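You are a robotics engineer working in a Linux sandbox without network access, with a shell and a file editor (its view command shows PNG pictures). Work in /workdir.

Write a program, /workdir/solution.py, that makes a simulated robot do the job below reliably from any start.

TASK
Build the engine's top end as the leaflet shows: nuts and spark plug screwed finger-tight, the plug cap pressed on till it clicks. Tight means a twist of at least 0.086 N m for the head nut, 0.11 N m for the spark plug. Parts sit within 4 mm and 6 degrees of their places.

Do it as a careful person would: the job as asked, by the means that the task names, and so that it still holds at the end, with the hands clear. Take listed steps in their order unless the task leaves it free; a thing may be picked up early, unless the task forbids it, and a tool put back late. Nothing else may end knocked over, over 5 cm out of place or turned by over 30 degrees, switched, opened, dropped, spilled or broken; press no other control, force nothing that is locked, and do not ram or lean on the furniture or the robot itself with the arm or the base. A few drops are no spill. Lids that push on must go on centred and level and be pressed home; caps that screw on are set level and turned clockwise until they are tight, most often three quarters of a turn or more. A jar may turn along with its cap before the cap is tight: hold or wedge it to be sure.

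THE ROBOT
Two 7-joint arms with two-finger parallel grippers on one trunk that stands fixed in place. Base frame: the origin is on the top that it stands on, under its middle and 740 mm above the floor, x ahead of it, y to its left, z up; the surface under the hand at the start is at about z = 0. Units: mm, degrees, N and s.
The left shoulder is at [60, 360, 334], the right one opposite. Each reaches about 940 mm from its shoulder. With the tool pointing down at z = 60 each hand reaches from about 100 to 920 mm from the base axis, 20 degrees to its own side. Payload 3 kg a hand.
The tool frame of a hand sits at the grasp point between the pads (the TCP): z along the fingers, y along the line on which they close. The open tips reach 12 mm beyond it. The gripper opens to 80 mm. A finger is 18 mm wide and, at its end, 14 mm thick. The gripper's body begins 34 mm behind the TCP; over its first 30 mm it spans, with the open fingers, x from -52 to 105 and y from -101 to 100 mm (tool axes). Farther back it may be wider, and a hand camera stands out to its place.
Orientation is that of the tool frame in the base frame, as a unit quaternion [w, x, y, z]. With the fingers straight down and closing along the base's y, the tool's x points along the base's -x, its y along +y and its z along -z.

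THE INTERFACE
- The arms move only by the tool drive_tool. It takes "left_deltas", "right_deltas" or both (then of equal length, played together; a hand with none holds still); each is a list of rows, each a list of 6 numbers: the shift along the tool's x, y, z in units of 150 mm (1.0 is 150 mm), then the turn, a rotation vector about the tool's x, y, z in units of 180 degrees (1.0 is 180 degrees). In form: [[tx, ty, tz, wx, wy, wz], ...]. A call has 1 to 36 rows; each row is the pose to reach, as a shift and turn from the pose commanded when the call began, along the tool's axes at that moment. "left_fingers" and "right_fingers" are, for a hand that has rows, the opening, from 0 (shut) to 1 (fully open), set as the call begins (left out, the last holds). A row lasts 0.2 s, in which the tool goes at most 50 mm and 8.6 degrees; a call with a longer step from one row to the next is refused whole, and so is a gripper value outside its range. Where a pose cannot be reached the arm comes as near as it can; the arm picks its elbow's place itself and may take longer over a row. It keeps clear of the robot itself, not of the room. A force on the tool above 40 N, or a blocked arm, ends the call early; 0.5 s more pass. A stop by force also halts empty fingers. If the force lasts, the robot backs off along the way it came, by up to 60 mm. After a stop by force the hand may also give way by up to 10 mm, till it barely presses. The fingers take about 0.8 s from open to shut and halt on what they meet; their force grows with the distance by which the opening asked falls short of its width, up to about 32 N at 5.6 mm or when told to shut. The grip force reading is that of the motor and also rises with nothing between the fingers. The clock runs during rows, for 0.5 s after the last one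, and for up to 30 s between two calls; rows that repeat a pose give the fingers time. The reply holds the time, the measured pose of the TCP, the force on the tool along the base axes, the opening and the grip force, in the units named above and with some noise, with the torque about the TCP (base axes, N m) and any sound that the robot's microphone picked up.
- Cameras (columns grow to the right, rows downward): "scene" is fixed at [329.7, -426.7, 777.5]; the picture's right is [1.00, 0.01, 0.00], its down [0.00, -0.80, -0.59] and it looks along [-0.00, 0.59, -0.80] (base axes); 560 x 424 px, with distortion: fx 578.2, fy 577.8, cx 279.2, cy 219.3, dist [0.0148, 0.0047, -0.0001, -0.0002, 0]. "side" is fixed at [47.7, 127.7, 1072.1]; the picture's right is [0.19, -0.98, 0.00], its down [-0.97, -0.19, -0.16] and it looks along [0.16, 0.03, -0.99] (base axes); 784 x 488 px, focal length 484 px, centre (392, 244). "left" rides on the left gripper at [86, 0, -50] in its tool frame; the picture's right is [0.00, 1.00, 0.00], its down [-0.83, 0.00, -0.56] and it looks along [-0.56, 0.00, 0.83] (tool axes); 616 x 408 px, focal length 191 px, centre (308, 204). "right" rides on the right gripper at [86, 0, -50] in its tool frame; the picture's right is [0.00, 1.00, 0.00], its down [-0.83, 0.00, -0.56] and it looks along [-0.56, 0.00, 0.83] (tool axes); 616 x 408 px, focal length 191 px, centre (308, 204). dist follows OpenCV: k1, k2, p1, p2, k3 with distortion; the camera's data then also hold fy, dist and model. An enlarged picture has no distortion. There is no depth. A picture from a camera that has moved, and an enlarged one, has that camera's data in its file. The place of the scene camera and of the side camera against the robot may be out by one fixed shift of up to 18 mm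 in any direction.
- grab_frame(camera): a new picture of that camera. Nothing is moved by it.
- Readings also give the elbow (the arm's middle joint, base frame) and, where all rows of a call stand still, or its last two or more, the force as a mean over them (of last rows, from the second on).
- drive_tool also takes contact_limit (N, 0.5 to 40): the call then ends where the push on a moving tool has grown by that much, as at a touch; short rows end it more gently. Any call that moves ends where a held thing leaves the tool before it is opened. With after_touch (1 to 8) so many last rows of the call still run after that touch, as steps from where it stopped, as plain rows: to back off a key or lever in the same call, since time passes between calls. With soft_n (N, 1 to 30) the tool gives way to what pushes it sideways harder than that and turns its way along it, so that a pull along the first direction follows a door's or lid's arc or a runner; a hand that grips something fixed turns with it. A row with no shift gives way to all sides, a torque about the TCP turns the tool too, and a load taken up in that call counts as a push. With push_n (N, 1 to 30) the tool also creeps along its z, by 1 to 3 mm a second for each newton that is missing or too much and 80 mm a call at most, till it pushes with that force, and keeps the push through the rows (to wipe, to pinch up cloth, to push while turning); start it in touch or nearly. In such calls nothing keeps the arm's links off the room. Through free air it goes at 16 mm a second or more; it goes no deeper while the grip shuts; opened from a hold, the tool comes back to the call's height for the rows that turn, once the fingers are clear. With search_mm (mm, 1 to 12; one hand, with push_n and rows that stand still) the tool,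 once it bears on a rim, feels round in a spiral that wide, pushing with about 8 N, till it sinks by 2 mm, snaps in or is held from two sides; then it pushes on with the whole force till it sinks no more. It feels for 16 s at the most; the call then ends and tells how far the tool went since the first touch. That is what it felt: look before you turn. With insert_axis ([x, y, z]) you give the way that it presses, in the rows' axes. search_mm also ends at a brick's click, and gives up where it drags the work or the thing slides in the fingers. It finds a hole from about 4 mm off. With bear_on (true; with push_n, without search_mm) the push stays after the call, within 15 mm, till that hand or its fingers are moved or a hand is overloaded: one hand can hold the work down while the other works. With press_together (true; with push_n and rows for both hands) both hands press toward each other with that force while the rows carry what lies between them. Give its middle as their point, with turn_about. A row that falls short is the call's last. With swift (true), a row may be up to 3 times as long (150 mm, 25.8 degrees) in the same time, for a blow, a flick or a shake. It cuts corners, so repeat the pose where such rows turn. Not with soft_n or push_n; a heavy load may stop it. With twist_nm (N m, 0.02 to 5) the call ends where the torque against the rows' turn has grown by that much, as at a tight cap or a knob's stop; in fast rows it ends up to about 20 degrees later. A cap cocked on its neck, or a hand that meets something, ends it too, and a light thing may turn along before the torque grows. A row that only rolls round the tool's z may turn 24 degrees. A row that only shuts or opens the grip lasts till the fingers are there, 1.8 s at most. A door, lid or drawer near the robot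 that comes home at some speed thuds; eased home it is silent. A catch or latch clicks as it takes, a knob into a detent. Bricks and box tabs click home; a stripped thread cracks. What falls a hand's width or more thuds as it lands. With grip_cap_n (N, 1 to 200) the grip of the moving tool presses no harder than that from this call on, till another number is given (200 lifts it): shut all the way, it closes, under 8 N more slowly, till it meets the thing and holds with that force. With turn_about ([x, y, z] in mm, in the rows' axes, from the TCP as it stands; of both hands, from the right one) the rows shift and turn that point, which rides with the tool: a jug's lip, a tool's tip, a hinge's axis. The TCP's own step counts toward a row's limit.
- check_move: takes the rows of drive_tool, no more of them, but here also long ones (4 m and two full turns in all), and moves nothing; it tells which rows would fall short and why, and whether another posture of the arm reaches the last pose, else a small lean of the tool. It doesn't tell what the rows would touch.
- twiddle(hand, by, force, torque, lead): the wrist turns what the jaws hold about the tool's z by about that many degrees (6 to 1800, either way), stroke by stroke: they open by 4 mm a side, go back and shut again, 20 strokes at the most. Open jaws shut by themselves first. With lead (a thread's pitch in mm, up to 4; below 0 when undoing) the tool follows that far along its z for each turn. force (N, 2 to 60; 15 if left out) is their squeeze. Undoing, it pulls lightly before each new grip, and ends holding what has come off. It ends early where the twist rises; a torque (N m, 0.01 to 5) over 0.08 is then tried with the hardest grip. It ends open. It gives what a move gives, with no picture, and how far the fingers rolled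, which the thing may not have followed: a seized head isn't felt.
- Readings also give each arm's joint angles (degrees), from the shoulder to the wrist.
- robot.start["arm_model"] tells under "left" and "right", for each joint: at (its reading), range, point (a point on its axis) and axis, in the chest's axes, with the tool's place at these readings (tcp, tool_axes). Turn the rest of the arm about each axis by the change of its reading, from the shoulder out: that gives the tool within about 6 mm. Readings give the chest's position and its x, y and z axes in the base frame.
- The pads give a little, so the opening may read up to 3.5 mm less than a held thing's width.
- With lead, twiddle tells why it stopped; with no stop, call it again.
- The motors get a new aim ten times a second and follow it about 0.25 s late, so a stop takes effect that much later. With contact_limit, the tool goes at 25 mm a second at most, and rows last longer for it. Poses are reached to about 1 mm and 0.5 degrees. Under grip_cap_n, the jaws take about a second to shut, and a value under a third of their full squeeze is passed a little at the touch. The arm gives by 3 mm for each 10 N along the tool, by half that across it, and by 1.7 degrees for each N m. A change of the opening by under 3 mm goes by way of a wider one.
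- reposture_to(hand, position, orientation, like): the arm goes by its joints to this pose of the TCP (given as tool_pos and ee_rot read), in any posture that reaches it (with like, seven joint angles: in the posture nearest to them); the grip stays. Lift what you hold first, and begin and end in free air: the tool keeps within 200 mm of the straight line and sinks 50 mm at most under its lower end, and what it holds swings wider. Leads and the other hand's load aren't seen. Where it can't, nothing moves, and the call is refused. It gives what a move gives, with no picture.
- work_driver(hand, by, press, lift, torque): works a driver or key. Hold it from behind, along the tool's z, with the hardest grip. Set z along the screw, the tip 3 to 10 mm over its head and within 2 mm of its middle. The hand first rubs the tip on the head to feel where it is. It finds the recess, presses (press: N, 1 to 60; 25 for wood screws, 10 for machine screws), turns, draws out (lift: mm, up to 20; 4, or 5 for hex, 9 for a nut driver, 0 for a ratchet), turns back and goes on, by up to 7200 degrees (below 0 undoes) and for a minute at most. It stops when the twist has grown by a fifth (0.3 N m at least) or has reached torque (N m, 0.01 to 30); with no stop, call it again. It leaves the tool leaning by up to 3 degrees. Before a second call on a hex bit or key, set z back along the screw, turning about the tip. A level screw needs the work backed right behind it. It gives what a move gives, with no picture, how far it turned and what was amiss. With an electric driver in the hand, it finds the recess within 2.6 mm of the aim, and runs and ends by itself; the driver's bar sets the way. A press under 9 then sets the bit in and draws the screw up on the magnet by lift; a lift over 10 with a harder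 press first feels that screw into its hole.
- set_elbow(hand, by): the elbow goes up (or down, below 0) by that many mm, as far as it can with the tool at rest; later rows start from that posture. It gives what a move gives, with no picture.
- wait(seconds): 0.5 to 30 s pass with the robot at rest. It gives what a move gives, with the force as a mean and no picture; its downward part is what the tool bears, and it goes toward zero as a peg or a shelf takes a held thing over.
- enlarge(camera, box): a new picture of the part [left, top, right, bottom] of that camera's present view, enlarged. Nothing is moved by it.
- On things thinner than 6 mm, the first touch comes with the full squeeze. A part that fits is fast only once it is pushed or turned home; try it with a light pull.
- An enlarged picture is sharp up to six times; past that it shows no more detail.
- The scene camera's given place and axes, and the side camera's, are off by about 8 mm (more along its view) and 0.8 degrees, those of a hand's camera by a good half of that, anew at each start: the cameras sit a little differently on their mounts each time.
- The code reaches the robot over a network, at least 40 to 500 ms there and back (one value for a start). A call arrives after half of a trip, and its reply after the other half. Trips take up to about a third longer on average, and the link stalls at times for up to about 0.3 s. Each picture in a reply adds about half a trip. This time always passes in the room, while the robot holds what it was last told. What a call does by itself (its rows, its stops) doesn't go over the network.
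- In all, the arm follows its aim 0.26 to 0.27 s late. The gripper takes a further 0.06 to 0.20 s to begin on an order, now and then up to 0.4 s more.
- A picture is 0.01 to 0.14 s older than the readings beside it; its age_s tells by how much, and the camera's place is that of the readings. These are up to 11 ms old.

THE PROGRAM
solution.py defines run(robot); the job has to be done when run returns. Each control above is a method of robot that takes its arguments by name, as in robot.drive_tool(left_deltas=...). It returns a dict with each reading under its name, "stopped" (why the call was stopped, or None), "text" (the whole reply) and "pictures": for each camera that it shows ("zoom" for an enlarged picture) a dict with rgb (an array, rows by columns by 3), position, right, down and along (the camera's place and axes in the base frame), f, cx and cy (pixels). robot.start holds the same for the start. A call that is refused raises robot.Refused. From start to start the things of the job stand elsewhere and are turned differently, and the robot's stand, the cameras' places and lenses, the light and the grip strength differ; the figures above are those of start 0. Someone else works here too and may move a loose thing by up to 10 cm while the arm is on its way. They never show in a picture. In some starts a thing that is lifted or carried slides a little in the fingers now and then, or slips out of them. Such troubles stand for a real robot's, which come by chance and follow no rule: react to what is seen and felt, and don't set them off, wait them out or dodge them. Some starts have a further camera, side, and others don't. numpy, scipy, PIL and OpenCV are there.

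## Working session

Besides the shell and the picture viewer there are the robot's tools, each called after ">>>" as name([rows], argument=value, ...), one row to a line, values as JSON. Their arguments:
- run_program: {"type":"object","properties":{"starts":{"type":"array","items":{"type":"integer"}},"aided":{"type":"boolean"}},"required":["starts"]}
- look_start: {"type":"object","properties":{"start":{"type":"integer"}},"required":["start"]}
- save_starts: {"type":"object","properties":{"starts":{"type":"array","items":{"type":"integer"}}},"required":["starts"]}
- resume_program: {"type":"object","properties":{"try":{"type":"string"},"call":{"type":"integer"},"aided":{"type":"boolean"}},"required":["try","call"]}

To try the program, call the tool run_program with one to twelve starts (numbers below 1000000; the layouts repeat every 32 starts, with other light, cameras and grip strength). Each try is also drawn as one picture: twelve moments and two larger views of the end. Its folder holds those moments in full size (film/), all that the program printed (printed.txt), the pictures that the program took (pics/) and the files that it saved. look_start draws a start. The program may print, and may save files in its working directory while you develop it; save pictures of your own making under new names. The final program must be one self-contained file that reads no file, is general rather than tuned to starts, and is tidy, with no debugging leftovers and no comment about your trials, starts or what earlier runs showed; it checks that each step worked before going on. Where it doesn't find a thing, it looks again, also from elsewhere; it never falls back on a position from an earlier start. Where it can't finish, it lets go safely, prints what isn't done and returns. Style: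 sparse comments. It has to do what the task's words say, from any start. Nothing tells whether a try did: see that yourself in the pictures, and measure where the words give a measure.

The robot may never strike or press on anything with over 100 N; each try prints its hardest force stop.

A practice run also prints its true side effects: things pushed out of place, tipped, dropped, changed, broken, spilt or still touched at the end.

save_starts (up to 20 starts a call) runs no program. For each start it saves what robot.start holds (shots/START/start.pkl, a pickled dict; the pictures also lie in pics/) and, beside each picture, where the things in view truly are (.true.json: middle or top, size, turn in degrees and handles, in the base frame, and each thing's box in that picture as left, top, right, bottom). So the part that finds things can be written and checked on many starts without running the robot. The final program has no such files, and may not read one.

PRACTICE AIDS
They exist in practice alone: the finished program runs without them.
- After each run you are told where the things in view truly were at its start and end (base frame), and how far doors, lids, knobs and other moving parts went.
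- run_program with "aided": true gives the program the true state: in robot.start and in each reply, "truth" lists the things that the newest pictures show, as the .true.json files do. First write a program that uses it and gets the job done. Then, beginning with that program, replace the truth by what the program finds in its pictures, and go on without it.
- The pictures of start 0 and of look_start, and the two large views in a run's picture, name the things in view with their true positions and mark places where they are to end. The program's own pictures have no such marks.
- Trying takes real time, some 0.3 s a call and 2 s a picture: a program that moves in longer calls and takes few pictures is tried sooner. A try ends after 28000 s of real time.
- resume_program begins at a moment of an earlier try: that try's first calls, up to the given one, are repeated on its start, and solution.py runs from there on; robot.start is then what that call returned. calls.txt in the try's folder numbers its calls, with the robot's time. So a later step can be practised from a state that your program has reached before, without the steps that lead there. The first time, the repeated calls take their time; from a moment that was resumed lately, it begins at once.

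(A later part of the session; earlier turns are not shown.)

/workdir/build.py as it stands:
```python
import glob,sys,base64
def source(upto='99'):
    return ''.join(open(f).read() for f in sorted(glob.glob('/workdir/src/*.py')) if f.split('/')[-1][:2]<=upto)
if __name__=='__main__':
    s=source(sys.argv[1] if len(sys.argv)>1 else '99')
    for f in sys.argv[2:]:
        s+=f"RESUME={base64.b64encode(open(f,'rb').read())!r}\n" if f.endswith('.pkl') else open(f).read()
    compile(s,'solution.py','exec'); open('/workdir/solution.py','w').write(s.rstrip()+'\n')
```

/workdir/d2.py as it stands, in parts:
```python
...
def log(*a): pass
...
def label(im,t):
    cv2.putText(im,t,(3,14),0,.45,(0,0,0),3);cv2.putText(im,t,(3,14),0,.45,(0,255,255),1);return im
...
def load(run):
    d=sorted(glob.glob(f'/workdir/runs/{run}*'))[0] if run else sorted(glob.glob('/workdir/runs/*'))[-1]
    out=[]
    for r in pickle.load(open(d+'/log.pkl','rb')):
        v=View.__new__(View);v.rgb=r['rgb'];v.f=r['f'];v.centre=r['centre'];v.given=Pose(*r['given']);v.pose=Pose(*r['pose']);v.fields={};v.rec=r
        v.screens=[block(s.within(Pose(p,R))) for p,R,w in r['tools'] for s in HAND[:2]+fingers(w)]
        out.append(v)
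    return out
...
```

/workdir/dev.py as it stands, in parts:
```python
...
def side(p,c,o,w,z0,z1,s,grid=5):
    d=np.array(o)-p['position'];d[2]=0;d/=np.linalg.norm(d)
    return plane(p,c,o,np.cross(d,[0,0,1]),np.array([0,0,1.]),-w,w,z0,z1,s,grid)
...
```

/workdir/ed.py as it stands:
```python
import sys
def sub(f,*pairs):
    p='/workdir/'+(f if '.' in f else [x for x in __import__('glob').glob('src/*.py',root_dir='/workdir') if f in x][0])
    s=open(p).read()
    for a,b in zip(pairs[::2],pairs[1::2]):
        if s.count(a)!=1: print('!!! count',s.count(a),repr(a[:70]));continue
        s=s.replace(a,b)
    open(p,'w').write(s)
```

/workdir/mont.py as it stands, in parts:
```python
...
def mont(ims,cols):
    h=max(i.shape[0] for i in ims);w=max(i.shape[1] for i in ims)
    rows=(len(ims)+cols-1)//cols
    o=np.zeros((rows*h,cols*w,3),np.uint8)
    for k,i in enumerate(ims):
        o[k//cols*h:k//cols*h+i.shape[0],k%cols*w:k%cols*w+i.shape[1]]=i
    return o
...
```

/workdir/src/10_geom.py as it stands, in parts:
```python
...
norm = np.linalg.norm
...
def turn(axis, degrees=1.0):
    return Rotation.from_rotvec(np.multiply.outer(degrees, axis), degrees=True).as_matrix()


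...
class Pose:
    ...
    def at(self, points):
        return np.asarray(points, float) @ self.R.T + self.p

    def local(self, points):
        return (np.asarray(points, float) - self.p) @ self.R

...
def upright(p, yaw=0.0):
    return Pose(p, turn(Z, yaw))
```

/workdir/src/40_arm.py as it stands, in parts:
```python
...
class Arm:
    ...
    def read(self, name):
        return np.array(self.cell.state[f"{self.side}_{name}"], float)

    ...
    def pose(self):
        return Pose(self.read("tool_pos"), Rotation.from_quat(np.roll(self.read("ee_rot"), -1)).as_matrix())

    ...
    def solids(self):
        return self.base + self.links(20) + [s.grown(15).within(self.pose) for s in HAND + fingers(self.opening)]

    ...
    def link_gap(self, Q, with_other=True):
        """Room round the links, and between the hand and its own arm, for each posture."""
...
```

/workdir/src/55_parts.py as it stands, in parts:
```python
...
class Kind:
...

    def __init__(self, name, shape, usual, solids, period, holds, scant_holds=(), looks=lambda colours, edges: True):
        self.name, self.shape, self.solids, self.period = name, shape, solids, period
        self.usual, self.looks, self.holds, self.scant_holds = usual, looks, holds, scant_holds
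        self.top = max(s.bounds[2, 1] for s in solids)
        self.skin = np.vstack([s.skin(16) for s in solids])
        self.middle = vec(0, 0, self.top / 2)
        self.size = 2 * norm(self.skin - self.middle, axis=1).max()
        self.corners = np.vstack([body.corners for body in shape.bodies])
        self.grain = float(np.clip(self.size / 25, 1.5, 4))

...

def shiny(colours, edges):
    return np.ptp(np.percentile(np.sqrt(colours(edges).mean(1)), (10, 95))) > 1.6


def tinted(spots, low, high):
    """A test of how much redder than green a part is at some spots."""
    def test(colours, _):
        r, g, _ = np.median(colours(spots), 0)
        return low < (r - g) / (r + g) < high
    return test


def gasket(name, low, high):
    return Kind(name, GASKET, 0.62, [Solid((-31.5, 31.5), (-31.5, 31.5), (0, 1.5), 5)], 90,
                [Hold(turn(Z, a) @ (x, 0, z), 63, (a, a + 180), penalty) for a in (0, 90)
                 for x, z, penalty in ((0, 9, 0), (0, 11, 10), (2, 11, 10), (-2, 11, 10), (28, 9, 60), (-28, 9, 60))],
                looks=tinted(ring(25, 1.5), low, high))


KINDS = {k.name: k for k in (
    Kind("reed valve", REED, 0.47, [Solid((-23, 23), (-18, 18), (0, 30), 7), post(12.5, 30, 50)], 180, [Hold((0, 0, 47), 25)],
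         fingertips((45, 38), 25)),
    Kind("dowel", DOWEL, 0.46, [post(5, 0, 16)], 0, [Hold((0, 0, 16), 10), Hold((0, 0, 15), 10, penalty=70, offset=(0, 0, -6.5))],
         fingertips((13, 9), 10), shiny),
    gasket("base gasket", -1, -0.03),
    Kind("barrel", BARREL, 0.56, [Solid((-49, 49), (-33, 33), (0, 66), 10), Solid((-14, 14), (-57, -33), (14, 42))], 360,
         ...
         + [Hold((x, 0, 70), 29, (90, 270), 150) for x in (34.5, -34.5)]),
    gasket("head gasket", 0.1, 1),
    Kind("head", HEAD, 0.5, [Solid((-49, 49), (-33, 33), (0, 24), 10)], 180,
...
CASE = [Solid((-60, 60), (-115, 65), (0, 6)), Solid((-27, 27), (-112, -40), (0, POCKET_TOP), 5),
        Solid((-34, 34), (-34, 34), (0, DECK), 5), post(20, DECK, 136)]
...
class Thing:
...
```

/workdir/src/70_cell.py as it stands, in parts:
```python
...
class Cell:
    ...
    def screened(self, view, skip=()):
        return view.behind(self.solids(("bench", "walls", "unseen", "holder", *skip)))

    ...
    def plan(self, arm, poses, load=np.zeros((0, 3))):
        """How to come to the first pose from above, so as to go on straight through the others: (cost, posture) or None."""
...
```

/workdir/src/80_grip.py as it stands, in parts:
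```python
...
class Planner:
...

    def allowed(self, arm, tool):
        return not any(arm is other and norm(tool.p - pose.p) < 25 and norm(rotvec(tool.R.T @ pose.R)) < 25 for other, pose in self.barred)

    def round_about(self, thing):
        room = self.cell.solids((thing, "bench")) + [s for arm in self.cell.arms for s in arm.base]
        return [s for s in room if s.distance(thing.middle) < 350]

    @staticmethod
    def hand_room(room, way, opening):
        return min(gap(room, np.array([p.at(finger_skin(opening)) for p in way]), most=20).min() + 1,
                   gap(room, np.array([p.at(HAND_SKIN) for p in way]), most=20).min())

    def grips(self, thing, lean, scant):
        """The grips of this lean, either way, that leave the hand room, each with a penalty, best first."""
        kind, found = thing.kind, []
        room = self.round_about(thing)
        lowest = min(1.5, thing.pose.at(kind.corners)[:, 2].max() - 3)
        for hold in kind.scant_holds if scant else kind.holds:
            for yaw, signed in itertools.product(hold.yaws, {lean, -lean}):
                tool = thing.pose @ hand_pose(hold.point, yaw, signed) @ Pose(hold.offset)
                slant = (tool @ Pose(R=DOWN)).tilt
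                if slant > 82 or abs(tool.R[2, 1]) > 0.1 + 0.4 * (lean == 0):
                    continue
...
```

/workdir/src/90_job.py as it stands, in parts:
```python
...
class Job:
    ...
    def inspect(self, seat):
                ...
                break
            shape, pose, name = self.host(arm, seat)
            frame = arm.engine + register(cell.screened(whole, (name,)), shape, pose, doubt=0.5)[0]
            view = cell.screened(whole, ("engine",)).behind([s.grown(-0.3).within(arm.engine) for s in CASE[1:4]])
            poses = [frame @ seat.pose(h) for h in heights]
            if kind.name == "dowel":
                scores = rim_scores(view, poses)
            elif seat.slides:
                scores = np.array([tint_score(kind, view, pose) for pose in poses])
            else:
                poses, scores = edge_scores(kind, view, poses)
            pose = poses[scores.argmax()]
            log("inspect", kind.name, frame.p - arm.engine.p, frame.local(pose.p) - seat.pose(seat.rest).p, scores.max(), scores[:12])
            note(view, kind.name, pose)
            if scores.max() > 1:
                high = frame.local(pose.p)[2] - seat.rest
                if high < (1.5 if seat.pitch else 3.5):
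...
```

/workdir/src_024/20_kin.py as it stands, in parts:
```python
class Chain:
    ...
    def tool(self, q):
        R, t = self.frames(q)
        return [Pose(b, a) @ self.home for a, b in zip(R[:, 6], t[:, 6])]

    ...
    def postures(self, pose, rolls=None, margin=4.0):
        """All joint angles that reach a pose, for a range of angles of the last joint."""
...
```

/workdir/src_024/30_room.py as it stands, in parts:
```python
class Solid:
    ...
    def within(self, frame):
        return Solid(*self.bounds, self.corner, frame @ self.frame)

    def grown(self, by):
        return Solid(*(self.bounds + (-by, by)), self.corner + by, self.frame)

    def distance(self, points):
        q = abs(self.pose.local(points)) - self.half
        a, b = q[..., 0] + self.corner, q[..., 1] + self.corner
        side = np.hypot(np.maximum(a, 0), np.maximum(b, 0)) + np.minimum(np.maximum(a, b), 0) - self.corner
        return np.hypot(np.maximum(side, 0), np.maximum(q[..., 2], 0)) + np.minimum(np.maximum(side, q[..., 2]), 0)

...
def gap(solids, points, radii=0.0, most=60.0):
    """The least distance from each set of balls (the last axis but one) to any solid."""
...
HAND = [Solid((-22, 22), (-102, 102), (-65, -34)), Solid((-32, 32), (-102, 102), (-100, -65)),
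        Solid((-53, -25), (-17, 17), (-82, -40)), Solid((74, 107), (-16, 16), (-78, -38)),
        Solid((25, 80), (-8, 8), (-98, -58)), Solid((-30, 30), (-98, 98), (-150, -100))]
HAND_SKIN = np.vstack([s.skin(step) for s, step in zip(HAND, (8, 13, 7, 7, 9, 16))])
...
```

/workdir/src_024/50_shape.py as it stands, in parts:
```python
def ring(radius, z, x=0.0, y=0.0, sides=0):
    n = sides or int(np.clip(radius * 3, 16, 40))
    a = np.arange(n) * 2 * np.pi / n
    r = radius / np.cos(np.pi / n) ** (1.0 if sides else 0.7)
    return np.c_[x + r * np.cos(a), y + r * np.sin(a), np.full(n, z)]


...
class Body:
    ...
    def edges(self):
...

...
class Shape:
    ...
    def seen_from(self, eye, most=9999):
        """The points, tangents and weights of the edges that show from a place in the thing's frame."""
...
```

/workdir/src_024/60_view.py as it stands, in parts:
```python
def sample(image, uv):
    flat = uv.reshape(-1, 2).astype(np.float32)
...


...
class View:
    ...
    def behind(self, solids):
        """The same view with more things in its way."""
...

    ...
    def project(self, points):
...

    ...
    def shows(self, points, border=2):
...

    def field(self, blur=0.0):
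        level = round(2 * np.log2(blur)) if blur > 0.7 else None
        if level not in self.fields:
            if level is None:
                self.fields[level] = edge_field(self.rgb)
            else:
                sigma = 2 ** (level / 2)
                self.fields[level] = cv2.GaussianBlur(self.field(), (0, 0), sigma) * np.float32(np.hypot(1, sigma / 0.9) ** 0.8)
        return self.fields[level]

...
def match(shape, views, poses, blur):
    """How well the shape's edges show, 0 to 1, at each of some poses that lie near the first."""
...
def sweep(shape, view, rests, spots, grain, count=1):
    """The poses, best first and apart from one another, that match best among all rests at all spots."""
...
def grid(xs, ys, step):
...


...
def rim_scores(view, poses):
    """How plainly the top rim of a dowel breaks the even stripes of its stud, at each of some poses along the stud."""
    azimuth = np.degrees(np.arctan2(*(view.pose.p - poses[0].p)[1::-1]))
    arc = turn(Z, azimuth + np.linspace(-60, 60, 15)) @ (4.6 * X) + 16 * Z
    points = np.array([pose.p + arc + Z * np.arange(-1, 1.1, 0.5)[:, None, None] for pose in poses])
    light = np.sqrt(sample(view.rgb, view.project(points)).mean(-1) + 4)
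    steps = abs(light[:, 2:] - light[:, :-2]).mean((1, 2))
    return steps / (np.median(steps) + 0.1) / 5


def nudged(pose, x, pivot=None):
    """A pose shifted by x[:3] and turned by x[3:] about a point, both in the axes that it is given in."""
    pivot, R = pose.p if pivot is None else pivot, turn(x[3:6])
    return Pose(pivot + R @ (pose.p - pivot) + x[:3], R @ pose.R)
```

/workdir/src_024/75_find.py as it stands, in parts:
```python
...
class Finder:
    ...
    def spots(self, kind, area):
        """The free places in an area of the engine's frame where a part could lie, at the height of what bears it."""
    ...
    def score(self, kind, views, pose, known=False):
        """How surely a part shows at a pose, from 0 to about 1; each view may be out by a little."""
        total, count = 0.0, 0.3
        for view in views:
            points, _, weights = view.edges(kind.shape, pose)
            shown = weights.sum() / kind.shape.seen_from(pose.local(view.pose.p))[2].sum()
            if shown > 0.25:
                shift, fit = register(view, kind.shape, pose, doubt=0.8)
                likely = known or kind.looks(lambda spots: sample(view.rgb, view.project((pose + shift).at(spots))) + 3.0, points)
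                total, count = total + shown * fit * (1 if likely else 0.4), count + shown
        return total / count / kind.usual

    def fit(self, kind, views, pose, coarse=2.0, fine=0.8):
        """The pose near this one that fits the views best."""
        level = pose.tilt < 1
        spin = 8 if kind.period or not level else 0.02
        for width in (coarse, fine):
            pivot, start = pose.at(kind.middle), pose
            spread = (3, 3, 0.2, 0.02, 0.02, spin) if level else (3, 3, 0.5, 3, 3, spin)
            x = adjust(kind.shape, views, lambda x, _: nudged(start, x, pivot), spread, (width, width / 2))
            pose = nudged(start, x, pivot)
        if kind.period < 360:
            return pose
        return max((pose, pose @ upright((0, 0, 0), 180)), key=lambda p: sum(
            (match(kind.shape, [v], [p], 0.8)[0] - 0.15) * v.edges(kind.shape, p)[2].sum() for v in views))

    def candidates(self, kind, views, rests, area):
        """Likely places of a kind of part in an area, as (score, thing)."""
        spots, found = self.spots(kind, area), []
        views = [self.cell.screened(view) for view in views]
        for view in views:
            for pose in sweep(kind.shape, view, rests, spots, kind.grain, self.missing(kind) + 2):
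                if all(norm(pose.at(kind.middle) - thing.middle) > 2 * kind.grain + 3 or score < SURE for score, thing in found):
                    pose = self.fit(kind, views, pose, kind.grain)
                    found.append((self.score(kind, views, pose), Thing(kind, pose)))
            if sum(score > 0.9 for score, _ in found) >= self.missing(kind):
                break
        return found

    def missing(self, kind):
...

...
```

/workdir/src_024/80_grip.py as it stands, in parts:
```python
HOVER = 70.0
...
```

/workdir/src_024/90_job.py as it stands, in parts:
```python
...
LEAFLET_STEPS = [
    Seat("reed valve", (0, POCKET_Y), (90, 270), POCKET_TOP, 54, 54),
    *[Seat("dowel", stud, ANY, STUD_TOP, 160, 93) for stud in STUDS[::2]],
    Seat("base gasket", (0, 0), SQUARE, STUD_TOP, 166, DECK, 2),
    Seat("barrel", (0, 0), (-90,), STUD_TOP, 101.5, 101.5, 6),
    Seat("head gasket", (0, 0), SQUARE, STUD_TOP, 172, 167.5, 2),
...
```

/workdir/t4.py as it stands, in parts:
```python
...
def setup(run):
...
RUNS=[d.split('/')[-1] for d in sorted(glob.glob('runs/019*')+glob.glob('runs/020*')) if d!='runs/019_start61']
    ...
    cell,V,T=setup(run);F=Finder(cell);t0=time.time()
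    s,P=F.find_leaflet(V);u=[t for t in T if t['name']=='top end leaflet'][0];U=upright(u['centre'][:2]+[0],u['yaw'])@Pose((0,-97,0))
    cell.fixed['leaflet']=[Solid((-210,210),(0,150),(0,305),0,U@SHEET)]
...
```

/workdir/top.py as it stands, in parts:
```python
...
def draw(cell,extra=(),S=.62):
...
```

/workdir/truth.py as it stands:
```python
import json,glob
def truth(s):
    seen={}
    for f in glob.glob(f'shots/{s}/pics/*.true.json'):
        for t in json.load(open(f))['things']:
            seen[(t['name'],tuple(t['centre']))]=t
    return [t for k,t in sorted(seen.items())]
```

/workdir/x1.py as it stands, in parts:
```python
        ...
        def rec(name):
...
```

```bash
cd /workdir; python3 - <<'EOF'
from ed import sub
sub('10_','import itertools\n','import functools\nimport itertools\n')
sub('30_','''        self.half = np.ptp(self.bounds, axis=1) / 2
''','''        self.half = (self.bounds[:, 1] - self.bounds[:, 0]) / 2
        self.box = np.vstack([self.pose.R, self.pose.p, self.half])
''','''    if points.size == 0:
        return best
    flat = points.reshape(-1, 3)
    low, high = flat.min(0), flat.max(0)
    for s in solids:
        if s.distance((low + high) / 2) - norm(high - low) / 2 - np.max(radii) < most:
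            best = np.minimum(best, (s.distance(points) - radii).min(-1))
    return best
''','''    if points.size == 0 or not solids:
        return best
    flat, boxes = points.reshape(-1, 3), np.array([s.box for s in solids])
    low, high = flat.min(0), flat.max(0)
    apart = abs(np.einsum("ni,nij->nj", (low + high) / 2 - boxes[:, 3], boxes[:, :3])) - (high - low) / 2 @ abs(boxes[:, :3]) - boxes[:, 4]
    for k in np.flatnonzero(norm(np.maximum(apart, 0), axis=1) - np.max(radii) < most):
        best = np.minimum(best, (solids[k].distance(points) - radii).min(-1))
    return best
''','''def finger_skin(''','''@functools.lru_cache(64)
def finger_skin(''')
sub('80_','''        return min(gap(room, np.array([p.at(finger_skin(opening)) for p in way]), most=20).min() + 1,
                   gap(room, np.array([p.at(HAND_SKIN) for p in way]), most=20).min())
''','''        tips = gap(room, np.array([p.at(finger_skin(opening)) for p in way]), most=20).min() + 1
        return min(tips, gap(room, np.array([p.at(HAND_SKIN) for p in way]), most=20).min()) if tips > 0 else tips
''','''gap(HAND, tool.local(thing.pose.at(kind.skin))) < 1''','''gap(HAND, tool.local(thing.pose.at(kind.skin)), most=5) < 1''')
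EOF
(python3 t.py 5 6 8 9 10 11 12 13 15 > ta.log 2>&1 &) ; (python3 t.py 18 20 22 27 29 30 31 4 14 28 16 > tb.log 2>&1 &)
cat > g1.py <<'EOF'
from d2 import *
for d in sorted(glob.glob('runs/024_*')):
    V=load(d.split('/')[-1]);L=open(d+'/log.txt').read().split('\n')
    idx=[(int(l.split()[2][1:-1])-1,l) for l in L if '] inspect' in l]
    for k,l in idx:
        v=V[k];tag=v.rec['tag']
        if tag not in('dowel','base gasket','barrel','head gasket'): continue
        E=Pose(*v.rec['E']);z=100 if tag in('dowel','base gasket') else 167.5
        vv=v.behind([s.grown(-0.3).within(E) for s in CASE[1:4]+CASE[7:11]])
        P=E.at(np.vstack([turn(Z,np.arange(0,360,90))@p for p in [(26.5,y,z+1.5) for y in np.linspace(-12,12,9)]]))
        ok=vv.shows(P);c=sample(v.rgb,v.project(P[ok])).astype(float)+3
        ref=np.median(v.rgb.reshape(-1,3),0)+3
        P2=E.at(np.vstack([ring(r,134) for r in (6,12,17)]));pis=np.median(sample(v.rgb,v.project(P2)),0)+3
        rg=(c[:,0]-c[:,1])/(c[:,0]+c[:,1]);gb=(c[:,1]-c[:,2])/(c[:,1]+c[:,2])
        print(d[-7:],k,tag.ljust(12),ok.sum(),'rgb',np.median(c,0),'rg',np.percentile(rg,(20,50,80)),'gb',np.percentile(gb,(20,50,80)),'ref',ref,'pis',pis)
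EOF
OMP_NUM_THREADS=1 python3 g1.py | sort -k3,3 -s | cut -c1-190
```

```text
start17 35 barrel       36 rgb [249.  237.5 226. ] rg [0.02 0.02 0.02] gb [0.02 0.02 0.03] ref [101.  84.  68.] pis [153.5 143.5 133. ]
_start2 35 barrel       20 rgb [145.  133.5 122. ] rg [-0.02  0.01  0.06] gb [-0.    0.04  0.09] ref [93. 94. 89.] pis [173.  180.5 181.5]
_start2 40 barrel       36 rgb [249. 258. 258.] rg [-0.02 -0.02 -0.02] gb [0. 0. 0.] ref [113. 107.  96.] pis [189.5 198.  200.5]
start21 37 barrel       36 rgb [47.  44.  42.5] rg [0.   0.01 0.01] gb [0.01 0.01 0.03] ref [73. 72. 66.] pis [42. 41. 41.]
start21 39 barrel       34 rgb [220.  221.5 222.5] rg [-0. -0.  0.] gb [0. 0. 0.] ref [69. 69. 66.] pis [111.5 112.5 113.5]
start23 107 barrel       36 rgb [258. 258. 256.] rg [0.   0.   0.01] gb [0.   0.   0.01] ref [98. 82. 68.] pis [162.5 153.5 142.5]
start24 87 barrel       35 rgb [252. 251. 249.] rg [0. 0. 0.] gb [0.   0.   0.01] ref [72. 72. 67.] pis [120.  119.5 119. ]
start26 48 barrel       35 rgb [258. 258. 257.] rg [0. 0. 0.] gb [0. 0. 0.] ref [89. 85. 77.] pis [137.  134.  130.5]
_start3 48 barrel       36 rgb [258. 258. 258.] rg [0. 0. 0.] gb [0. 0. 0.] ref [84. 74. 63.] pis [133.  130.5 127. ]
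_start7 35 barrel       36 rgb [235. 233. 234.] rg [0. 0. 0.] gb [-0. -0.  0.] ref [93. 83. 73.] pis [122.5 124.  126. ]
start17 30 base gasket  24 rgb [ 73.5 107.5  74.5] rg [-0.2  -0.19 -0.19] gb [0.18 0.18 0.19] ref [65. 61. 56.] pis [78.5 75.5 68. ]
_start2 31 base gasket  24 rgb [ 82.  126.   91.5] rg [-0.21 -0.21 -0.2 ] gb [0.15 0.15 0.16] ref [77. 75. 73.] pis [89.5 89.5 85.5]
start21 30 base gasket  24 rgb [108. 155. 108.] rg [-0.18 -0.17 -0.17] gb [0.17 0.17 0.18] ref [86. 80. 75.] pis [110. 100.  93.]
start23 31 base gasket  25 rgb [ 89. 124.  87.] rg [-0.17 -0.17 -0.13] gb [0.16 0.17 0.18] ref [77. 75. 67.] pis [124.  116.5 108. ]
start23 56 base gasket  25 rgb [ 87. 122.  86.] rg [-0.17 -0.17 -0.14] gb [0.17 0.18 0.18] ref [77. 76. 69.] pis [106.5  97.   86.5]
start23 79 base gasket  24 rgb [ 82.5 113.   80. ] rg [-0.17 -0.16 -0.14] gb [0.16 0.17 0.18] ref [69. 68. 63.] pis [107.   98.   87.5]
start23 102 base gasket  24 rgb [ 78.  110.5  77. ] rg [-0.17 -0.17 -0.17] gb [0.18 0.18 0.18] ref [72. 67. 62.] pis [90.  83.  75.5]
start24 32 base gasket  9 rgb [48. 68. 48.] rg [-0.19 -0.18 -0.16] gb [0.17 0.18 0.18] ref [60. 62. 56.] pis [103.  103.   99.5]
start24 59 base gasket  25 rgb [61. 91. 63.] rg [-0.2  -0.18 -0.14] gb [0.17 0.18 0.18] ref [52. 52. 48.] pis [85. 83. 78.]
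start24 82 base gasket  25 rgb [57. 83. 59.] rg [-0.2  -0.18 -0.15] gb [0.16 0.18 0.18] ref [48. 49. 47.] pis [81.  77.5 69.5]
start25 29 base gasket  24 rgb [94.5 92.5 89. ] rg [0.   0.01 0.02] gb [0.02 0.02 0.05] ref [64. 64. 58.] pis [103.  99.  91.]
start26 43 base gasket  24 rgb [ 95.  137.5  89.5] rg [-0.18 -0.18 -0.17] gb [0.2  0.2  0.21] ref [83. 77. 68.] pis [104.  97.  85.]
_start3 43 base gasket  25 rgb [61. 91. 69.] rg [-0.23 -0.22 -0.2 ] gb [0.14 0.16 0.16] ref [53. 57. 55.] pis [83. 87. 85.]
_start7 30 base gasket  24 rgb [ 72.5 101.5  75. ] rg [-0.2  -0.19 -0.13] gb [0.12 0.16 0.17] ref [82. 80. 76.] pis [99. 97. 90.]
start17 21 dowel        25 rgb [101.  94.  88.] rg [0.03 0.04 0.05] gb [0.04 0.05 0.06] ref [73. 66. 59.] pis [102.  93.  82.]
start17 25 dowel        25 rgb [91. 84. 76.] rg [0.03 0.04 0.05] gb [0.04 0.05 0.07] ref [94. 76. 62.] pis [95. 86. 75.]
_start2 21 dowel        25 rgb [217. 226. 232.] rg [-0.02 -0.02 -0.02] gb [-0.01 -0.01  0.  ] ref [90. 92. 87.] pis [193.  201.  205.5]
_start2 26 dowel        24 rgb [122.5 127.5 128. ] rg [-0.02 -0.02 -0.01] gb [-0.    0.    0.02] ref [123. 112.  99.] pis [122.  124.5 120. ]
start21 21 dowel        25 rgb [110. 110. 106.] rg [0.   0.   0.01] gb [0.01 0.01 0.02] ref [74. 74. 72.] pis [88.5 85.5 79.5]
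start21 25 dowel        25 rgb [90. 89. 87.] rg [0.   0.01 0.01] gb [0.01 0.02 0.03] ref [68. 66. 64.] pis [78.  75.  67.5]
start23 22 dowel        25 rgb [94. 87. 79.] rg [0.03 0.04 0.04] gb [0.04 0.05 0.06] ref [65. 60. 54.] pis [78.  70.5 63. ]
start23 26 dowel        24 rgb [93.  88.5 81.5] rg [0.02 0.03 0.04] gb [0.04 0.05 0.06] ref [73. 65. 57.] pis [79.  68.  57.5]
start24 21 dowel        24 rgb [257.5 257.5 258. ] rg [0. 0. 0.] gb [0.   0.   0.02] ref [66. 65. 59.] pis [201.5 201.  198.5]
start24 22 dowel        25 rgb [240. 240. 237.] rg [0. 0. 0.] gb [0.   0.01 0.02] ref [68. 64. 58.] pis [162. 162. 158.]
start24 23 dowel        12 rgb [85.5 83.  77. ] rg [0.01 0.02 0.02] gb [0.03 0.04 0.05] ref [80. 76. 71.] pis [82. 78. 69.]
start24 27 dowel        12 rgb [129. 130. 127.] rg [-0.01 -0.01 -0.  ] gb [0.   0.01 0.01] ref [76. 70. 61.] pis [34. 33. 29.]
start25 21 dowel        11 rgb [95. 95. 91.] rg [-0.01  0.    0.  ] gb [0.01 0.02 0.03] ref [82. 79. 75.] pis [81.  79.5 71.5]
start25 25 dowel        25 rgb [100.  99.  92.] rg [0.   0.01 0.02] gb [0.02 0.03 0.05] ref [77. 74. 66.] pis [101.5  98.   89.5]
start26 34 dowel        23 rgb [129. 128. 122.] rg [0.   0.01 0.03] gb [0.02 0.03 0.05] ref [83. 69. 61.] pis [84.5 73.  60. ]
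start26 38 dowel        25 rgb [123. 119. 112.] rg [0.01 0.02 0.04] gb [0.03 0.03 0.06] ref [114.  99.  84.] pis [111.5 105.   96.5]
_start3 33 dowel        15 rgb [65. 62. 57.] rg [0.01 0.01 0.03] gb [0.02 0.03 0.05] ref [60. 56. 51.] pis [58.5 50.  44.5]
_start3 38 dowel        25 rgb [70. 68. 65.] rg [0.   0.01 0.02] gb [0.02 0.03 0.05] ref [73. 63. 54.] pis [71.  69.  63.5]
_start7 21 dowel        24 rgb [108.  106.  101.5] rg [0.   0.01 0.01] gb [0.02 0.02 0.03] ref [78. 75. 72.] pis [97.  93.  85.5]
_start7 25 dowel        20 rgb [85. 85. 83.] rg [0.   0.01 0.01] gb [0.01 0.01 0.02] ref [54. 52. 50.] pis [77. 74. 70.]
start17 40 head gasket  36 rgb [258. 253. 229.] rg [0.   0.01 0.04] gb [0.04 0.05 0.08] ref [113.  92.  76.] pis [211.5 160.  145. ]
_start2 47 head gasket  19 rgb [161. 104.  64.] rg [0.23 0.24 0.25] gb [0.23 0.24 0.24] ref [83. 84. 80.] pis [101.5  95.5  68. ]
start21 44 head gasket  35 rgb [127.  72.  46.] rg [0.25 0.26 0.27] gb [0.22 0.24 0.25] ref [71. 67. 62.] pis [95.  70.  52.5]
start23 112 head gasket  36 rgb [249.  233.5 218. ] rg [0.01 0.03 0.08] gb [0.03 0.03 0.13] ref [91. 76. 64.] pis [147.5 130.  115. ]
start24 92 head gasket  36 rgb [113.   65.5  39.5] rg [0.27 0.27 0.28] gb [0.23 0.24 0.25] ref [64. 62. 55.] pis [92.5 65.5 43. ]
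start26 53 head gasket  36 rgb [211.  122.5  75. ] rg [0.25 0.26 0.27] gb [0.24 0.25 0.25] ref [103.  95.  84.] pis [106.5  72.   54.5]
_start3 53 head gasket  36 rgb [119.5  67.   41. ] rg [0.27 0.28 0.28] gb [0.24 0.24 0.25] ref [64. 57. 51.] pis [89.5 55.5 39. ]
_start7 40 head gasket  20 rgb [93.  54.5 35.5] rg [0.27 0.27 0.28] gb [0.23 0.23 0.24] ref [81. 72. 64.] pis [58.5 51.5 35. ]
```

```bash
cd /workdir; python3 - <<'EOF'
from ed import sub
sub('55_','''def shiny(colours, edges):
    return np.ptp(np.percentile(np.sqrt(colours(edges).mean(1)), (10, 95))) > 1.6


def tinted(spots, low, high):
    """A test of how much redder than green a part is at some spots."""
    def test(colours, _):
        r, g, _ = np.median(colours(spots), 0)
        return low < (r - g) / (r + g) < high
    return test
''','''def shiny(view, pose, shape):
    """Whether the light varies along a part's edges as it does on bare metal."""
    colours = view.colours(pose.at(shape.seen_from(pose.local(view.pose.p), 150)[0]))
    return len(colours) > 5 and np.ptp(np.percentile(np.sqrt(colours.mean(1)), (10, 95))) > 1.6


def tinted(spots, low, high):
    """A test of how much redder than green a part is at some spots."""
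    def test(view, pose, _):
        r, g, _ = view.colours(pose.at(spots)).T
        return len(r) > 5 and np.mean((low * (r + g) < r - g) & (r - g < high * (r + g))) > 0.4
    return test
''','looks=lambda colours, edges: True','looks=lambda view, pose, shape: True','gasket("base gasket", -1, -0.03)','gasket("base gasket", -1, -0.08)','gasket("head gasket", 0.1, 1)','gasket("head gasket", 0.15, 1)',
'looks=tinted(ring(25, 1.5), low, high)','looks=tinted(ring(25.5, 1.5), low, high)')
sub('60_','''    def field(self''','''    def colours(self, points):
        return sample(self.rgb, self.project(points))[self.shows(points)] + 3.0 if len(points) else np.zeros((0, 3))

    def field(self''','''    return steps / (np.median(steps) + 0.1) / 5
''','''    return steps / (np.median(steps) + 0.1) / 5


def edge_scores(kind, view, poses):
    """Each of some poses, eased by a little to where the part's edges show best, and its score; over 1 is a sighting."""
    spins = np.arange(0, 60, 7.5) if kind.period == 60 else (0, -1.5, 1.5) if kind.period else (0,)
    play = [0 * Z, *grid((-1, 1.1), (-1, 1.1), 0.5)]
    sets = [[pose @ upright((0, 0, 0), spin) + shift for spin in spins for shift in play] for pose in poses]
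    table = np.array([match(kind.shape, [view], near, 0.5) for near in sets]) / kind.usual
    return [near[k] for near, k in zip(sets, table.argmax(1))], table.max(1) / 0.58
''')
sub('75_','''            points, _, weights = view.edges(kind.shape, pose)
            shown = weights.sum()''','''            shown = view.edges(kind.shape, pose)[2].sum()''','''kind.looks(lambda spots: sample(view.rgb, view.project((pose + shift).at(spots))) + 3.0, points)''','''kind.looks(view, pose + shift, kind.shape)''')
sub('90_','''np.array([tint_score(kind, view, pose) for pose in poses])''','''np.array([2.0 * kind.looks(view, pose, kind.shape) for pose in poses])''')
EOF
cat > g2.py <<'EOF'
from t4 import *
for run in RUNS:
    cell,V,T=setup(run)
    for t in T:
        if t['name']!='spark plug': continue
        k=KINDS['spark plug'];out=[]
        for v in V:
            best=None
            for a in ([0] if not t['tilt'] else range(0,360,10)):
                R=turn(Z,a)@turn(Y,t['tilt']);P=Pose(np.array(t['centre'])-R@k.middle,R)
                vv=cell.screened(v);s=match(k.shape,[vv],[P],1.0)[0]
                if best is None or s>best[0]: best=s,P
            P=best[1];c=vv.colours(P.at(np.linspace(38*Z,58*Z,9)))
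            if len(c)>4:
                m=np.median(c,0);ref=np.median(v.rgb[::8,::8].reshape(-1,3),0)+3
                out.append(f"{best[0]/k.usual:.2f}/{m.min()/ref.mean():.2f}/{np.ptp(m)/m.mean():.2f}")
        print(run,t['tilt'],cell.engine.local(t['centre']).round(),*out)
EOF
OMP_NUM_THREADS=1 python3 g2.py; cat ta.log tb.log
```

```text
019_start14 0 [ -67. -405.   37.] 1.03/0.77/0.31 0.92/0.81/0.36
019_start4 24 [  66. -262.   41.] 1.20/2.40/0.23 0.97/0.85/0.35
019_start9 0 [ 59. -30.  43.] 1.16/0.55/0.30 1.16/2.11/0.13 1.06/1.05/0.27
020_start1 0 [-134.   35.   37.] 0.73/0.83/0.28 0.76/1.62/0.16 0.95/2.61/0.13
020_start10 0 [-52.  37.  42.] 0.96/1.21/0.03 0.53/1.51/0.02 0.90/0.93/0.15 0.64/2.57/0.07
020_start11 0 [-38. 101.  36.] 0.92/0.98/0.32 1.19/2.13/0.17 0.83/1.41/0.25 0.98/2.14/0.16
020_start13 0 [-129.  -17.   37.] 1.01/1.07/0.20 0.83/2.37/0.11 1.00/2.81/0.09
020_start16 0 [  70. -132.   36.] 1.01/1.00/0.27 1.10/1.92/0.06 1.00/1.05/0.24 1.08/1.50/0.11
020_start19 0 [ -54. -314.   37.] 0.80/1.06/0.09 0.75/0.92/0.09
020_start22 0 [  34. -151.   37.] 0.77/1.00/0.12 0.93/2.85/0.02 0.72/1.22/0.13 0.91/1.38/0.06
020_start27 90 [-89.  68.  10.] 0.46/3.31/0.04 0.90/2.57/0.03 0.50/2.51/0.06 0.87/2.32/0.06
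020_start28 0 [ 120. -206.   36.] 0.63/1.99/0.14 0.73/0.98/0.29
020_start31 0 [-54.  92.  37.] 0.87/1.07/0.19 0.79/2.20/0.09 0.89/1.33/0.13 0.64/2.11/0.05
020_start5 90 [140. -16.  11.] 0.71/0.56/0.24 0.85/2.86/0.19
020_start61 0 [ -38. -278.   37.] 1.07/1.37/0.26 0.98/0.75/0.34
18 [nut:r20(93,-7)>(-20,-300)] reed v:r dowel:l10 dowel:l base g:l10 barrel:r head g:r head:l nut:r nut:r nut:r20 nut:r10 spark :r plug c:r 53s
```

```bash
cd /workdir; sleep 120; cat ta.log tb.log; pip list 2>/dev/null | grep -i -E "py-spy|numba"
```

```text
5 reed v:r dowel:r dowel:l base g:l10 barrel:r head g:r [DRAG head(-41,356)[ 74. -43.]] head:l30 nut:r nut:r nut:r10 **nut@(145,-49)** **spark plug@(153,-50)** plug c:r 80s
6 [DRAG head(-118,23)[-30.  17.]] reed v:r dowel:r dowel:r base g:l10 barrel:r head g:r head:r nut:r nut:r nut:l nut:r10 spark :r plug c:l 23s
8 reed v:r dowel:r dowel:r base g:l10 barrel:r10 head g:r [DRAG head(-9,342)[ 18. -30.]] head:l20 nut:r nut:r nut:r nut:r20 spark :l plug c:l 28s
18 [nut:r20(93,-7)>(-20,-300)] reed v:r dowel:l10 dowel:l base g:l10 barrel:r head g:r head:l nut:r nut:r nut:r20 nut:r10 spark :r plug c:r 53s
20 reed v:r dowel:r dowel:r base g:l10 barrel:l head g:r [DRAG head(-33,342)[ 52. -30.]] head:l30 nut:r nut:r nut:r nut:r spark :r plug c:r 30s
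22 reed v:r dowel:r dowel:r base g:l10 barrel:r head g:r [DRAG head(47,343)[ -0. -35.]] head:l20 nut:r nut:r nut:r nut:l20 spark :r plug c:l 22s
27 reed v:r dowel:r [spark :r(-52,72)>(-100,-300)] dowel:r20 base g:l10 barrel:r head g:r head:l nut:r nut:r nut:r nut:l spark :r plug c:l 91s
```

```bash
cd /workdir; python3 - <<'EOF'
from ed import sub
sub('75_','''            for pose in sweep(kind.shape, view, rests, spots, kind.grain, self.missing(kind) + 2):
''','''            poses = sweep(kind.shape, view, rests, spots, kind.grain, 6 if kind.size > 80 else 25)
            for pose in sorted(poses, key=lambda p: -self.promise(kind, views, p))[:self.missing(kind) + 2]:
''','''    def fit(self, kind''','''    @staticmethod
    def promise(kind, views, pose):
        """A quick, rough score of a pose in all the views that show it."""
        fits = [match(kind.shape, [view], [pose], 0.6 * kind.grain)[0] * (1 if kind.looks(view, pose, kind.shape) else 0.6)
                for view in views if view.shows(pose.at([kind.middle]))[0]]
        return sum(fits) / (len(fits) + 0.3)

    def fit(self, kind''')
EOF
sed -i 's/^    s,P=F.find_leaflet(V);/    /; s/^    print(run,f.leaflet.*/    print(run,end="")/' t4.py; sleep 420; cat ta.log tb.log
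```

```text
5 reed v:r dowel:r dowel:l base g:l10 barrel:r head g:r [DRAG head(-41,356)[ 74. -43.]] head:l30 nut:r nut:r nut:r10 **nut@(145,-49)** **spark plug@(153,-50)** plug c:r 80s
6 [DRAG head(-118,23)[-30.  17.]] reed v:r dowel:r dowel:r base g:l10 barrel:r head g:r head:r nut:r nut:r nut:l nut:r10 spark :r plug c:l 23s
8 reed v:r dowel:r dowel:r base g:l10 barrel:r10 head g:r [DRAG head(-9,342)[ 18. -30.]] head:l20 nut:r nut:r nut:r nut:r20 spark :l plug c:l 28s
9 [spark :r20(59,-30)>(-200,-20)] reed v:l dowel:r dowel:l base g:l10 barrel:r head g:r head:l nut:r nut:r nut:r nut:l20 spark :r plug c:r 75s
10 [spark :r20(-53,37)>(100,140)] reed v:r dowel:r dowel:r base g:l10 barrel:r head g:r head:l10 nut:r nut:r nut:r nut:r spark :r plug c:r 58s
11 [dowel:r10(-120,-83)>(-100,-340)] reed v:r dowel:r dowel:r base g:l10 barrel:l30 head g:l10 head:l20 nut:r nut:r nut:r nut:l30 spark :l10 plug c:r 80s
12 [nut:l20(49,-129)>(-20,-320)] reed v:r dowel:r dowel:r base g:l10 barrel:r head g:r head:l nut:r nut:r nut:r nut:r spark :r plug c:r10 28s
13 reed v:r20 dowel:r **dowel@(-241,-121)** base g:l10 barrel:r head g:r head:l nut:r nut:r nut:r [nut:l20(7,-149)>(-80,-340)] nut:r spark :r plug c:r 125s
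15 [spark :l30(48,-42)>(-180,-300)] reed v:r dowel:r20 dowel:r base g:l10 barrel:r head g:r head:l nut:r nut:r nut:r nut:r spark :r plug c:r10 106s
18 [nut:r20(93,-7)>(-20,-300)] reed v:r dowel:l10 dowel:l base g:l10 barrel:r head g:r head:l nut:r nut:r nut:r20 nut:r10 spark :r plug c:r 53s
20 reed v:r dowel:r dowel:r base g:l10 barrel:l head g:r [DRAG head(-33,342)[ 52. -30.]] head:l30 nut:r nut:r nut:r nut:r spark :r plug c:r 30s
22 reed v:r dowel:r dowel:r base g:l10 barrel:r head g:r [DRAG head(47,343)[ -0. -35.]] head:l20 nut:r nut:r nut:r nut:l20 spark :r plug c:l 22s
27 reed v:r dowel:r [spark :r(-52,72)>(-100,-300)] dowel:r20 base g:l10 barrel:r head g:r head:l nut:r nut:r nut:r nut:l spark :r plug c:l 91s
29 reed v:l dowel:l20 [barrel:l50(-189,-46)>(80,200)] dowel:l base g:l barrel:l head g:l head:l nut:l nut:l nut:l10 nut:l20 spark :l plug c:l 46s
30 reed v:r dowel:r dowel:r10 base g:l10 barrel:r head g:r head:l10 nut:r nut:r nut:l [nut:r20(-2,-146)>(-160,-280)] nut:r spark :r plug c:r 38s
31 [spark :r(-54,93)>(-40,-340)] [nut:r(-113,61)>(-20,-240)] reed v:r dowel:r10 dowel:r base g:l10 barrel:r **head gasket@(-75,145)** head:l10 nut:r nut:r nut:r nut:r spark :r plug c:r 79s
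4 reed v:r dowel:r **dowel@[]** base g:l10 barrel:r head g:r head:l nut:r nut:r nut:r nut:r20 spark :r24 plug c:r 27s
14 reed v:r dowel:r **dowel@(95,-1)** [barrel:l20(-58,361)>(-160,-300)] base g:l10 barrel:l head g:r head:l nut:r nut:r nut:r nut:r10 spark :r **plug cap@(77,-137)** 147s
28 reed v:r dowel:r dowel:r base g:l10 barrel:r head g:r head:l nut:r nut:r nut:r nut:l spark :r plug c:r 16s
```

```bash
cd /workdir; cat tb.log | tail -1; cat > t5.py <<'EOF'
from top import *
ims=[]
for n in (5,13,14,31):
    job,cell=setup(n);ims.append(label(draw(cell,S=.75),str(n)))
    print(n,[(t.kind.name,cell.engine.local(t.middle).round().tolist(),round(t.pose.yaw),round(t.pose.tilt)) for t in cell.things])
    print('  leaflet',[ (cell.engine.local(t['centre']),t['yaw']) for t in truth(n) if 'leaflet' in t['name']],[a.shoulder for a in cell.arms])
cv2.imwrite('v/a.png',mont(ims,4))
EOF
OMP_NUM_THREADS=1 python3 t5.py; (python3 t4.py 0 9 > da.log 2>&1 &); (python3 t4.py 1 9 > db.log 2>&1 &)
```

```text
28 reed v:r dowel:r dowel:r base g:l10 barrel:r head g:r head:l nut:r nut:r nut:r nut:l spark :r plug c:r 16s
5 [('base gasket', [-75.0, 245.0, 19.0], -90, 0), ('barrel', [75.0, 162.0, 33.0], 123, 0), ('head', [-41.0, 356.0, 12.0], 156, 0), ('head gasket', [-75.0, 145.0, 19.0], -90, 0), ('nut', [-133.0, -106.0, 9.0], -40, 0), ('nut', [-112.0, -27.0, 9.0], -118, 0), ('nut', [145.0, -49.0, 9.0], 106, 0), ('nut', [153.0, -218.0, 9.0], -159, 0), ('dowel', [-197.0, 24.0, 8.0], -153, 0), ('dowel', [-64.0, -337.0, 8.0], 100, 0), ('plug cap', [-10.0, -276.0, 24.0], 141, 0), ('reed valve', [-35.0, -188.0, 25.0], 90, 0), ('spark plug', [140.0, -16.0, 12.0], 111, 90)]
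  leaflet [(array([298.,  32., 133.]), -91.0)] [array([ 60.1, 359.9, 334. ]), array([  60.1, -360.1,  334. ])]
13 [('base gasket', [-75.0, 245.0, 19.0], -90, 0), ('barrel', [72.0, 102.0, 33.0], -120, 0), ('head', [54.0, 301.0, 12.0], 5, 0), ('head gasket', [-75.0, 145.0, 19.0], -90, 0), ('nut', [-127.0, 27.0, 9.0], 123, 0), ('nut', [-92.0, -323.0, 9.0], 33, 0), ('nut', [7.0, -149.0, 9.0], -96, 0), ('nut', [105.0, -86.0, 9.0], 112, 0), ('dowel', [-241.0, -121.0, 8.0], 162, 0), ('dowel', [-206.0, -278.0, 8.0], -24, 0), ('plug cap', [-3.0, -199.0, 24.0], 94, 0), ('reed valve', [109.0, -24.0, 25.0], -94, 0), ('spark plug', [-130.0, -16.0, 36.0], -67, 0)]
  leaflet [(array([ 273., -110.,  133.]), -98.0)] [array([ 60.1, 359.8, 334.1]), array([  60.1, -360.2,  334.1])]
14 [('base gasket', [-75.0, 245.0, 19.0], -90, 0), ('barrel', [-59.0, 362.0, 33.0], -7, 0), ('head', [92.0, 304.0, 12.0], -77, 0), ('head gasket', [-75.0, 145.0, 19.0], -90, 0), ('nut', [-122.0, -148.0, 9.0], -175, 0), ('nut', [-96.0, -55.0, 9.0], -66, 0), ('nut', [115.0, -141.0, 9.0], 35, 0), ('nut', [150.0, -279.0, 9.0], -166, 0), ('dowel', [-202.0, -86.0, 8.0], -150, 0), ('dowel', [95.0, -1.0, 8.0], 46, 0), ('reed valve', [-99.0, 44.0, 25.0], 35, 0), ('spark plug', [-67.0, -405.0, 36.0], 72, 0), ('plug cap', [71.0, -161.0, 6.0], -106, 90)]
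  leaflet [(array([270., -31., 133.]), -92.0)] [array([ 59.9, 360.1, 334.1]), array([  59.9, -359.9,  334.1])]
31 [('base gasket', [-75.0, 245.0, 19.0], -90, 0), ('barrel', [32.0, 141.0, 33.0], 116, 0), ('head', [74.0, 278.0, 12.0], -27, 0), ('head gasket', [-75.0, 145.0, 19.0], -90, 0), ('nut', [-151.0, -244.0, 9.0], -168, 0), ('nut', [-117.0, 18.0, 9.0], -104, 0), ('nut', [-113.0, 61.0, 9.0], 142, 0), ('nut', [-75.0, -200.0, 9.0], -144, 0), ('dowel', [13.0, -154.0, 8.0], -69, 0), ('dowel', [146.0, -90.0, 8.0], 111, 0), ('plug cap', [-143.0, -122.0, 24.0], 38, 0), ('reed valve', [112.0, -16.0, 25.0], 30, 0), ('spark plug', [-54.0, 93.0, 36.0], 88, 0)]
  leaflet [(array([276.,  85., 133.]), -89.0)] [array([ 59.86, 360.12, 334.  ]), array([  60.14, -359.88,  334.  ])]
```

View /workdir/v/a.png

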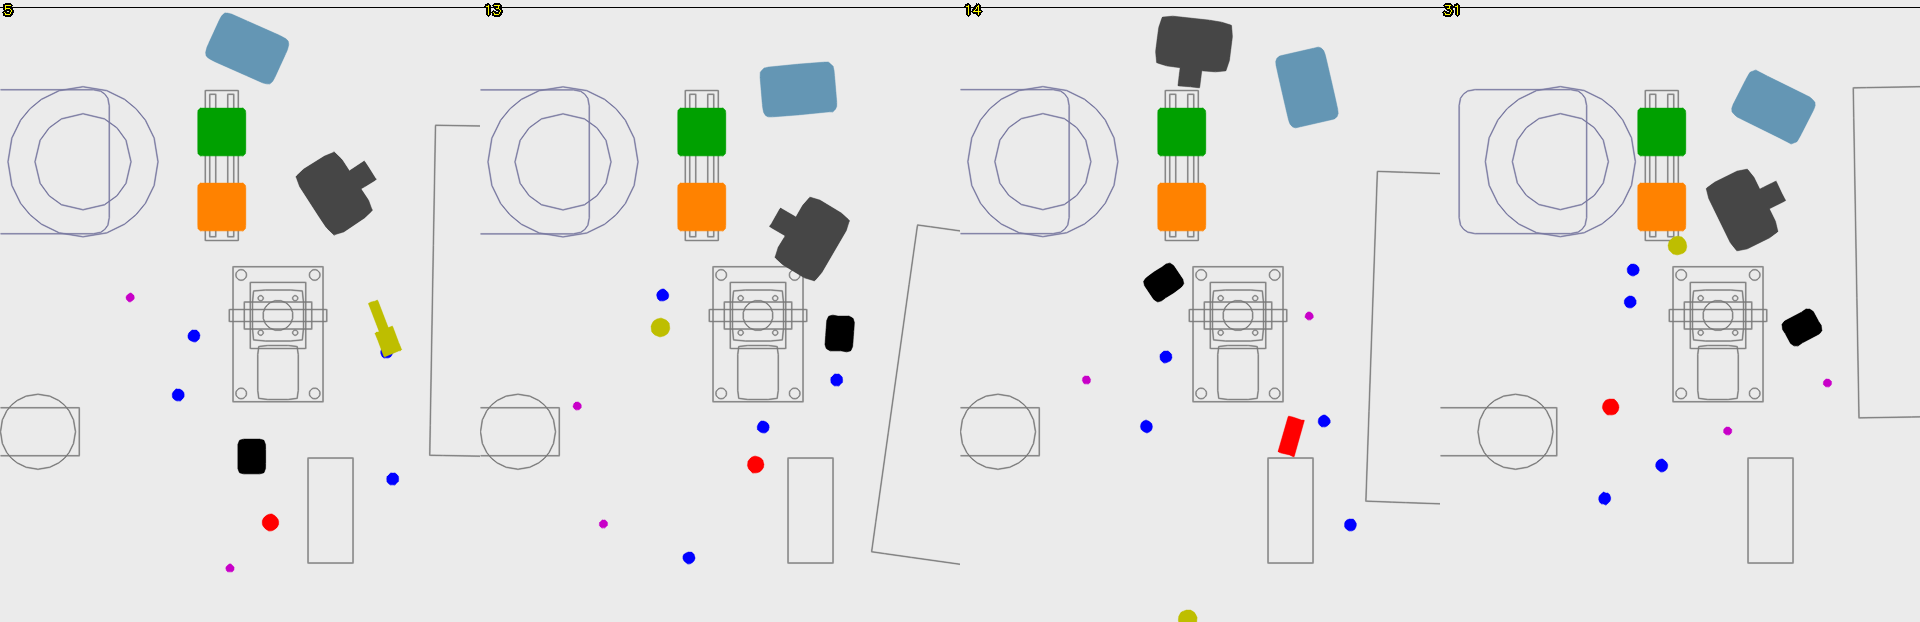

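```bash
cd /workdir; cat > t6.py <<'EOF'
from t import *
def why(n,name,near,built=0,alone=True):
    job,cell=setup(n);P=job.planner
    t=min((t for t in cell.things if t.kind.name==name),key=lambda t:norm(cell.engine.local(t.middle)[:2]-near))
    if alone: cell.things=[t]
    for seat in LEAFLET_STEPS[:built]: cell.fixed[seat.kind.name]=cell.fixed.get(seat.kind.name,[])+Thing(seat.kind,cell.engine@seat.pose(seat.rest)).solids()
    print('==',n,name,t.pose.p,t.pose.tilt)
    for scant in (False,True):
      for lean in range(0,181,10):
        G=P.grips(t,lean,scant)
        if not G: continue
        ok=[];pp=[]
        for pen,g in G[:12]:
            tool=t.pose@g.pose
            for a in cell.ready:
                if cell.plan(a,[tool+Z*HOVER,tool]): ok.append((a.side[0],round(pen)))
                Q=a.chain.postures(tool);Q=Q[(abs(Q[:,0])<150)&(abs(Q[:,2])<100)]
                if len(Q): pp.append(a.link_gap(Q,False).max())
        print(scant,lean,len(G),'best pen',round(G[0][0]),'plans',ok[:4],'best link gap',round(max(pp),1) if pp else None)
why(13,'dowel',(-241,-121));why(14,'dowel',(95,0));why(14,'plug cap',(0,0),12);why(31,'head gasket',(0,0),5);why(5,'spark plug',(0,0))
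EOF
OMP_NUM_THREADS=1 python3 t6.py; cat da.log db.log; tail -1 tb.log
```

```text
== 13 dowel [79. 34.  0.] 0.0
== 14 dowel [415. 154.   0.] 0.0
False 40 4 best pen 138 plans [] best link gap -21.5
True 40 5 best pen 156 plans [] best link gap -19.8
== 14 plug cap [397.75  17.55   6.44] 89.99999999999999
True 80 2 best pen 271 plans [('l', 271), ('r', 271), ('l', 284), ('r', 284)] best link gap 44.8
== 31 head gasket [195. 300.  18.] 0.0
== 5 spark plug [473.08 104.92  12.01] 89.99999999999999
16 [plug c:r(-99,-43)>(-160,-200)] reed v:r dowel:r [dowel:r20(-232,-127)>(-20,-280)] dowel:r base g:l10 barrel:l30 head g:l10 head:l20 nut:r nut:r nut:l10 **nut@(-131,-1)** spark :r plug c:r 151s
```

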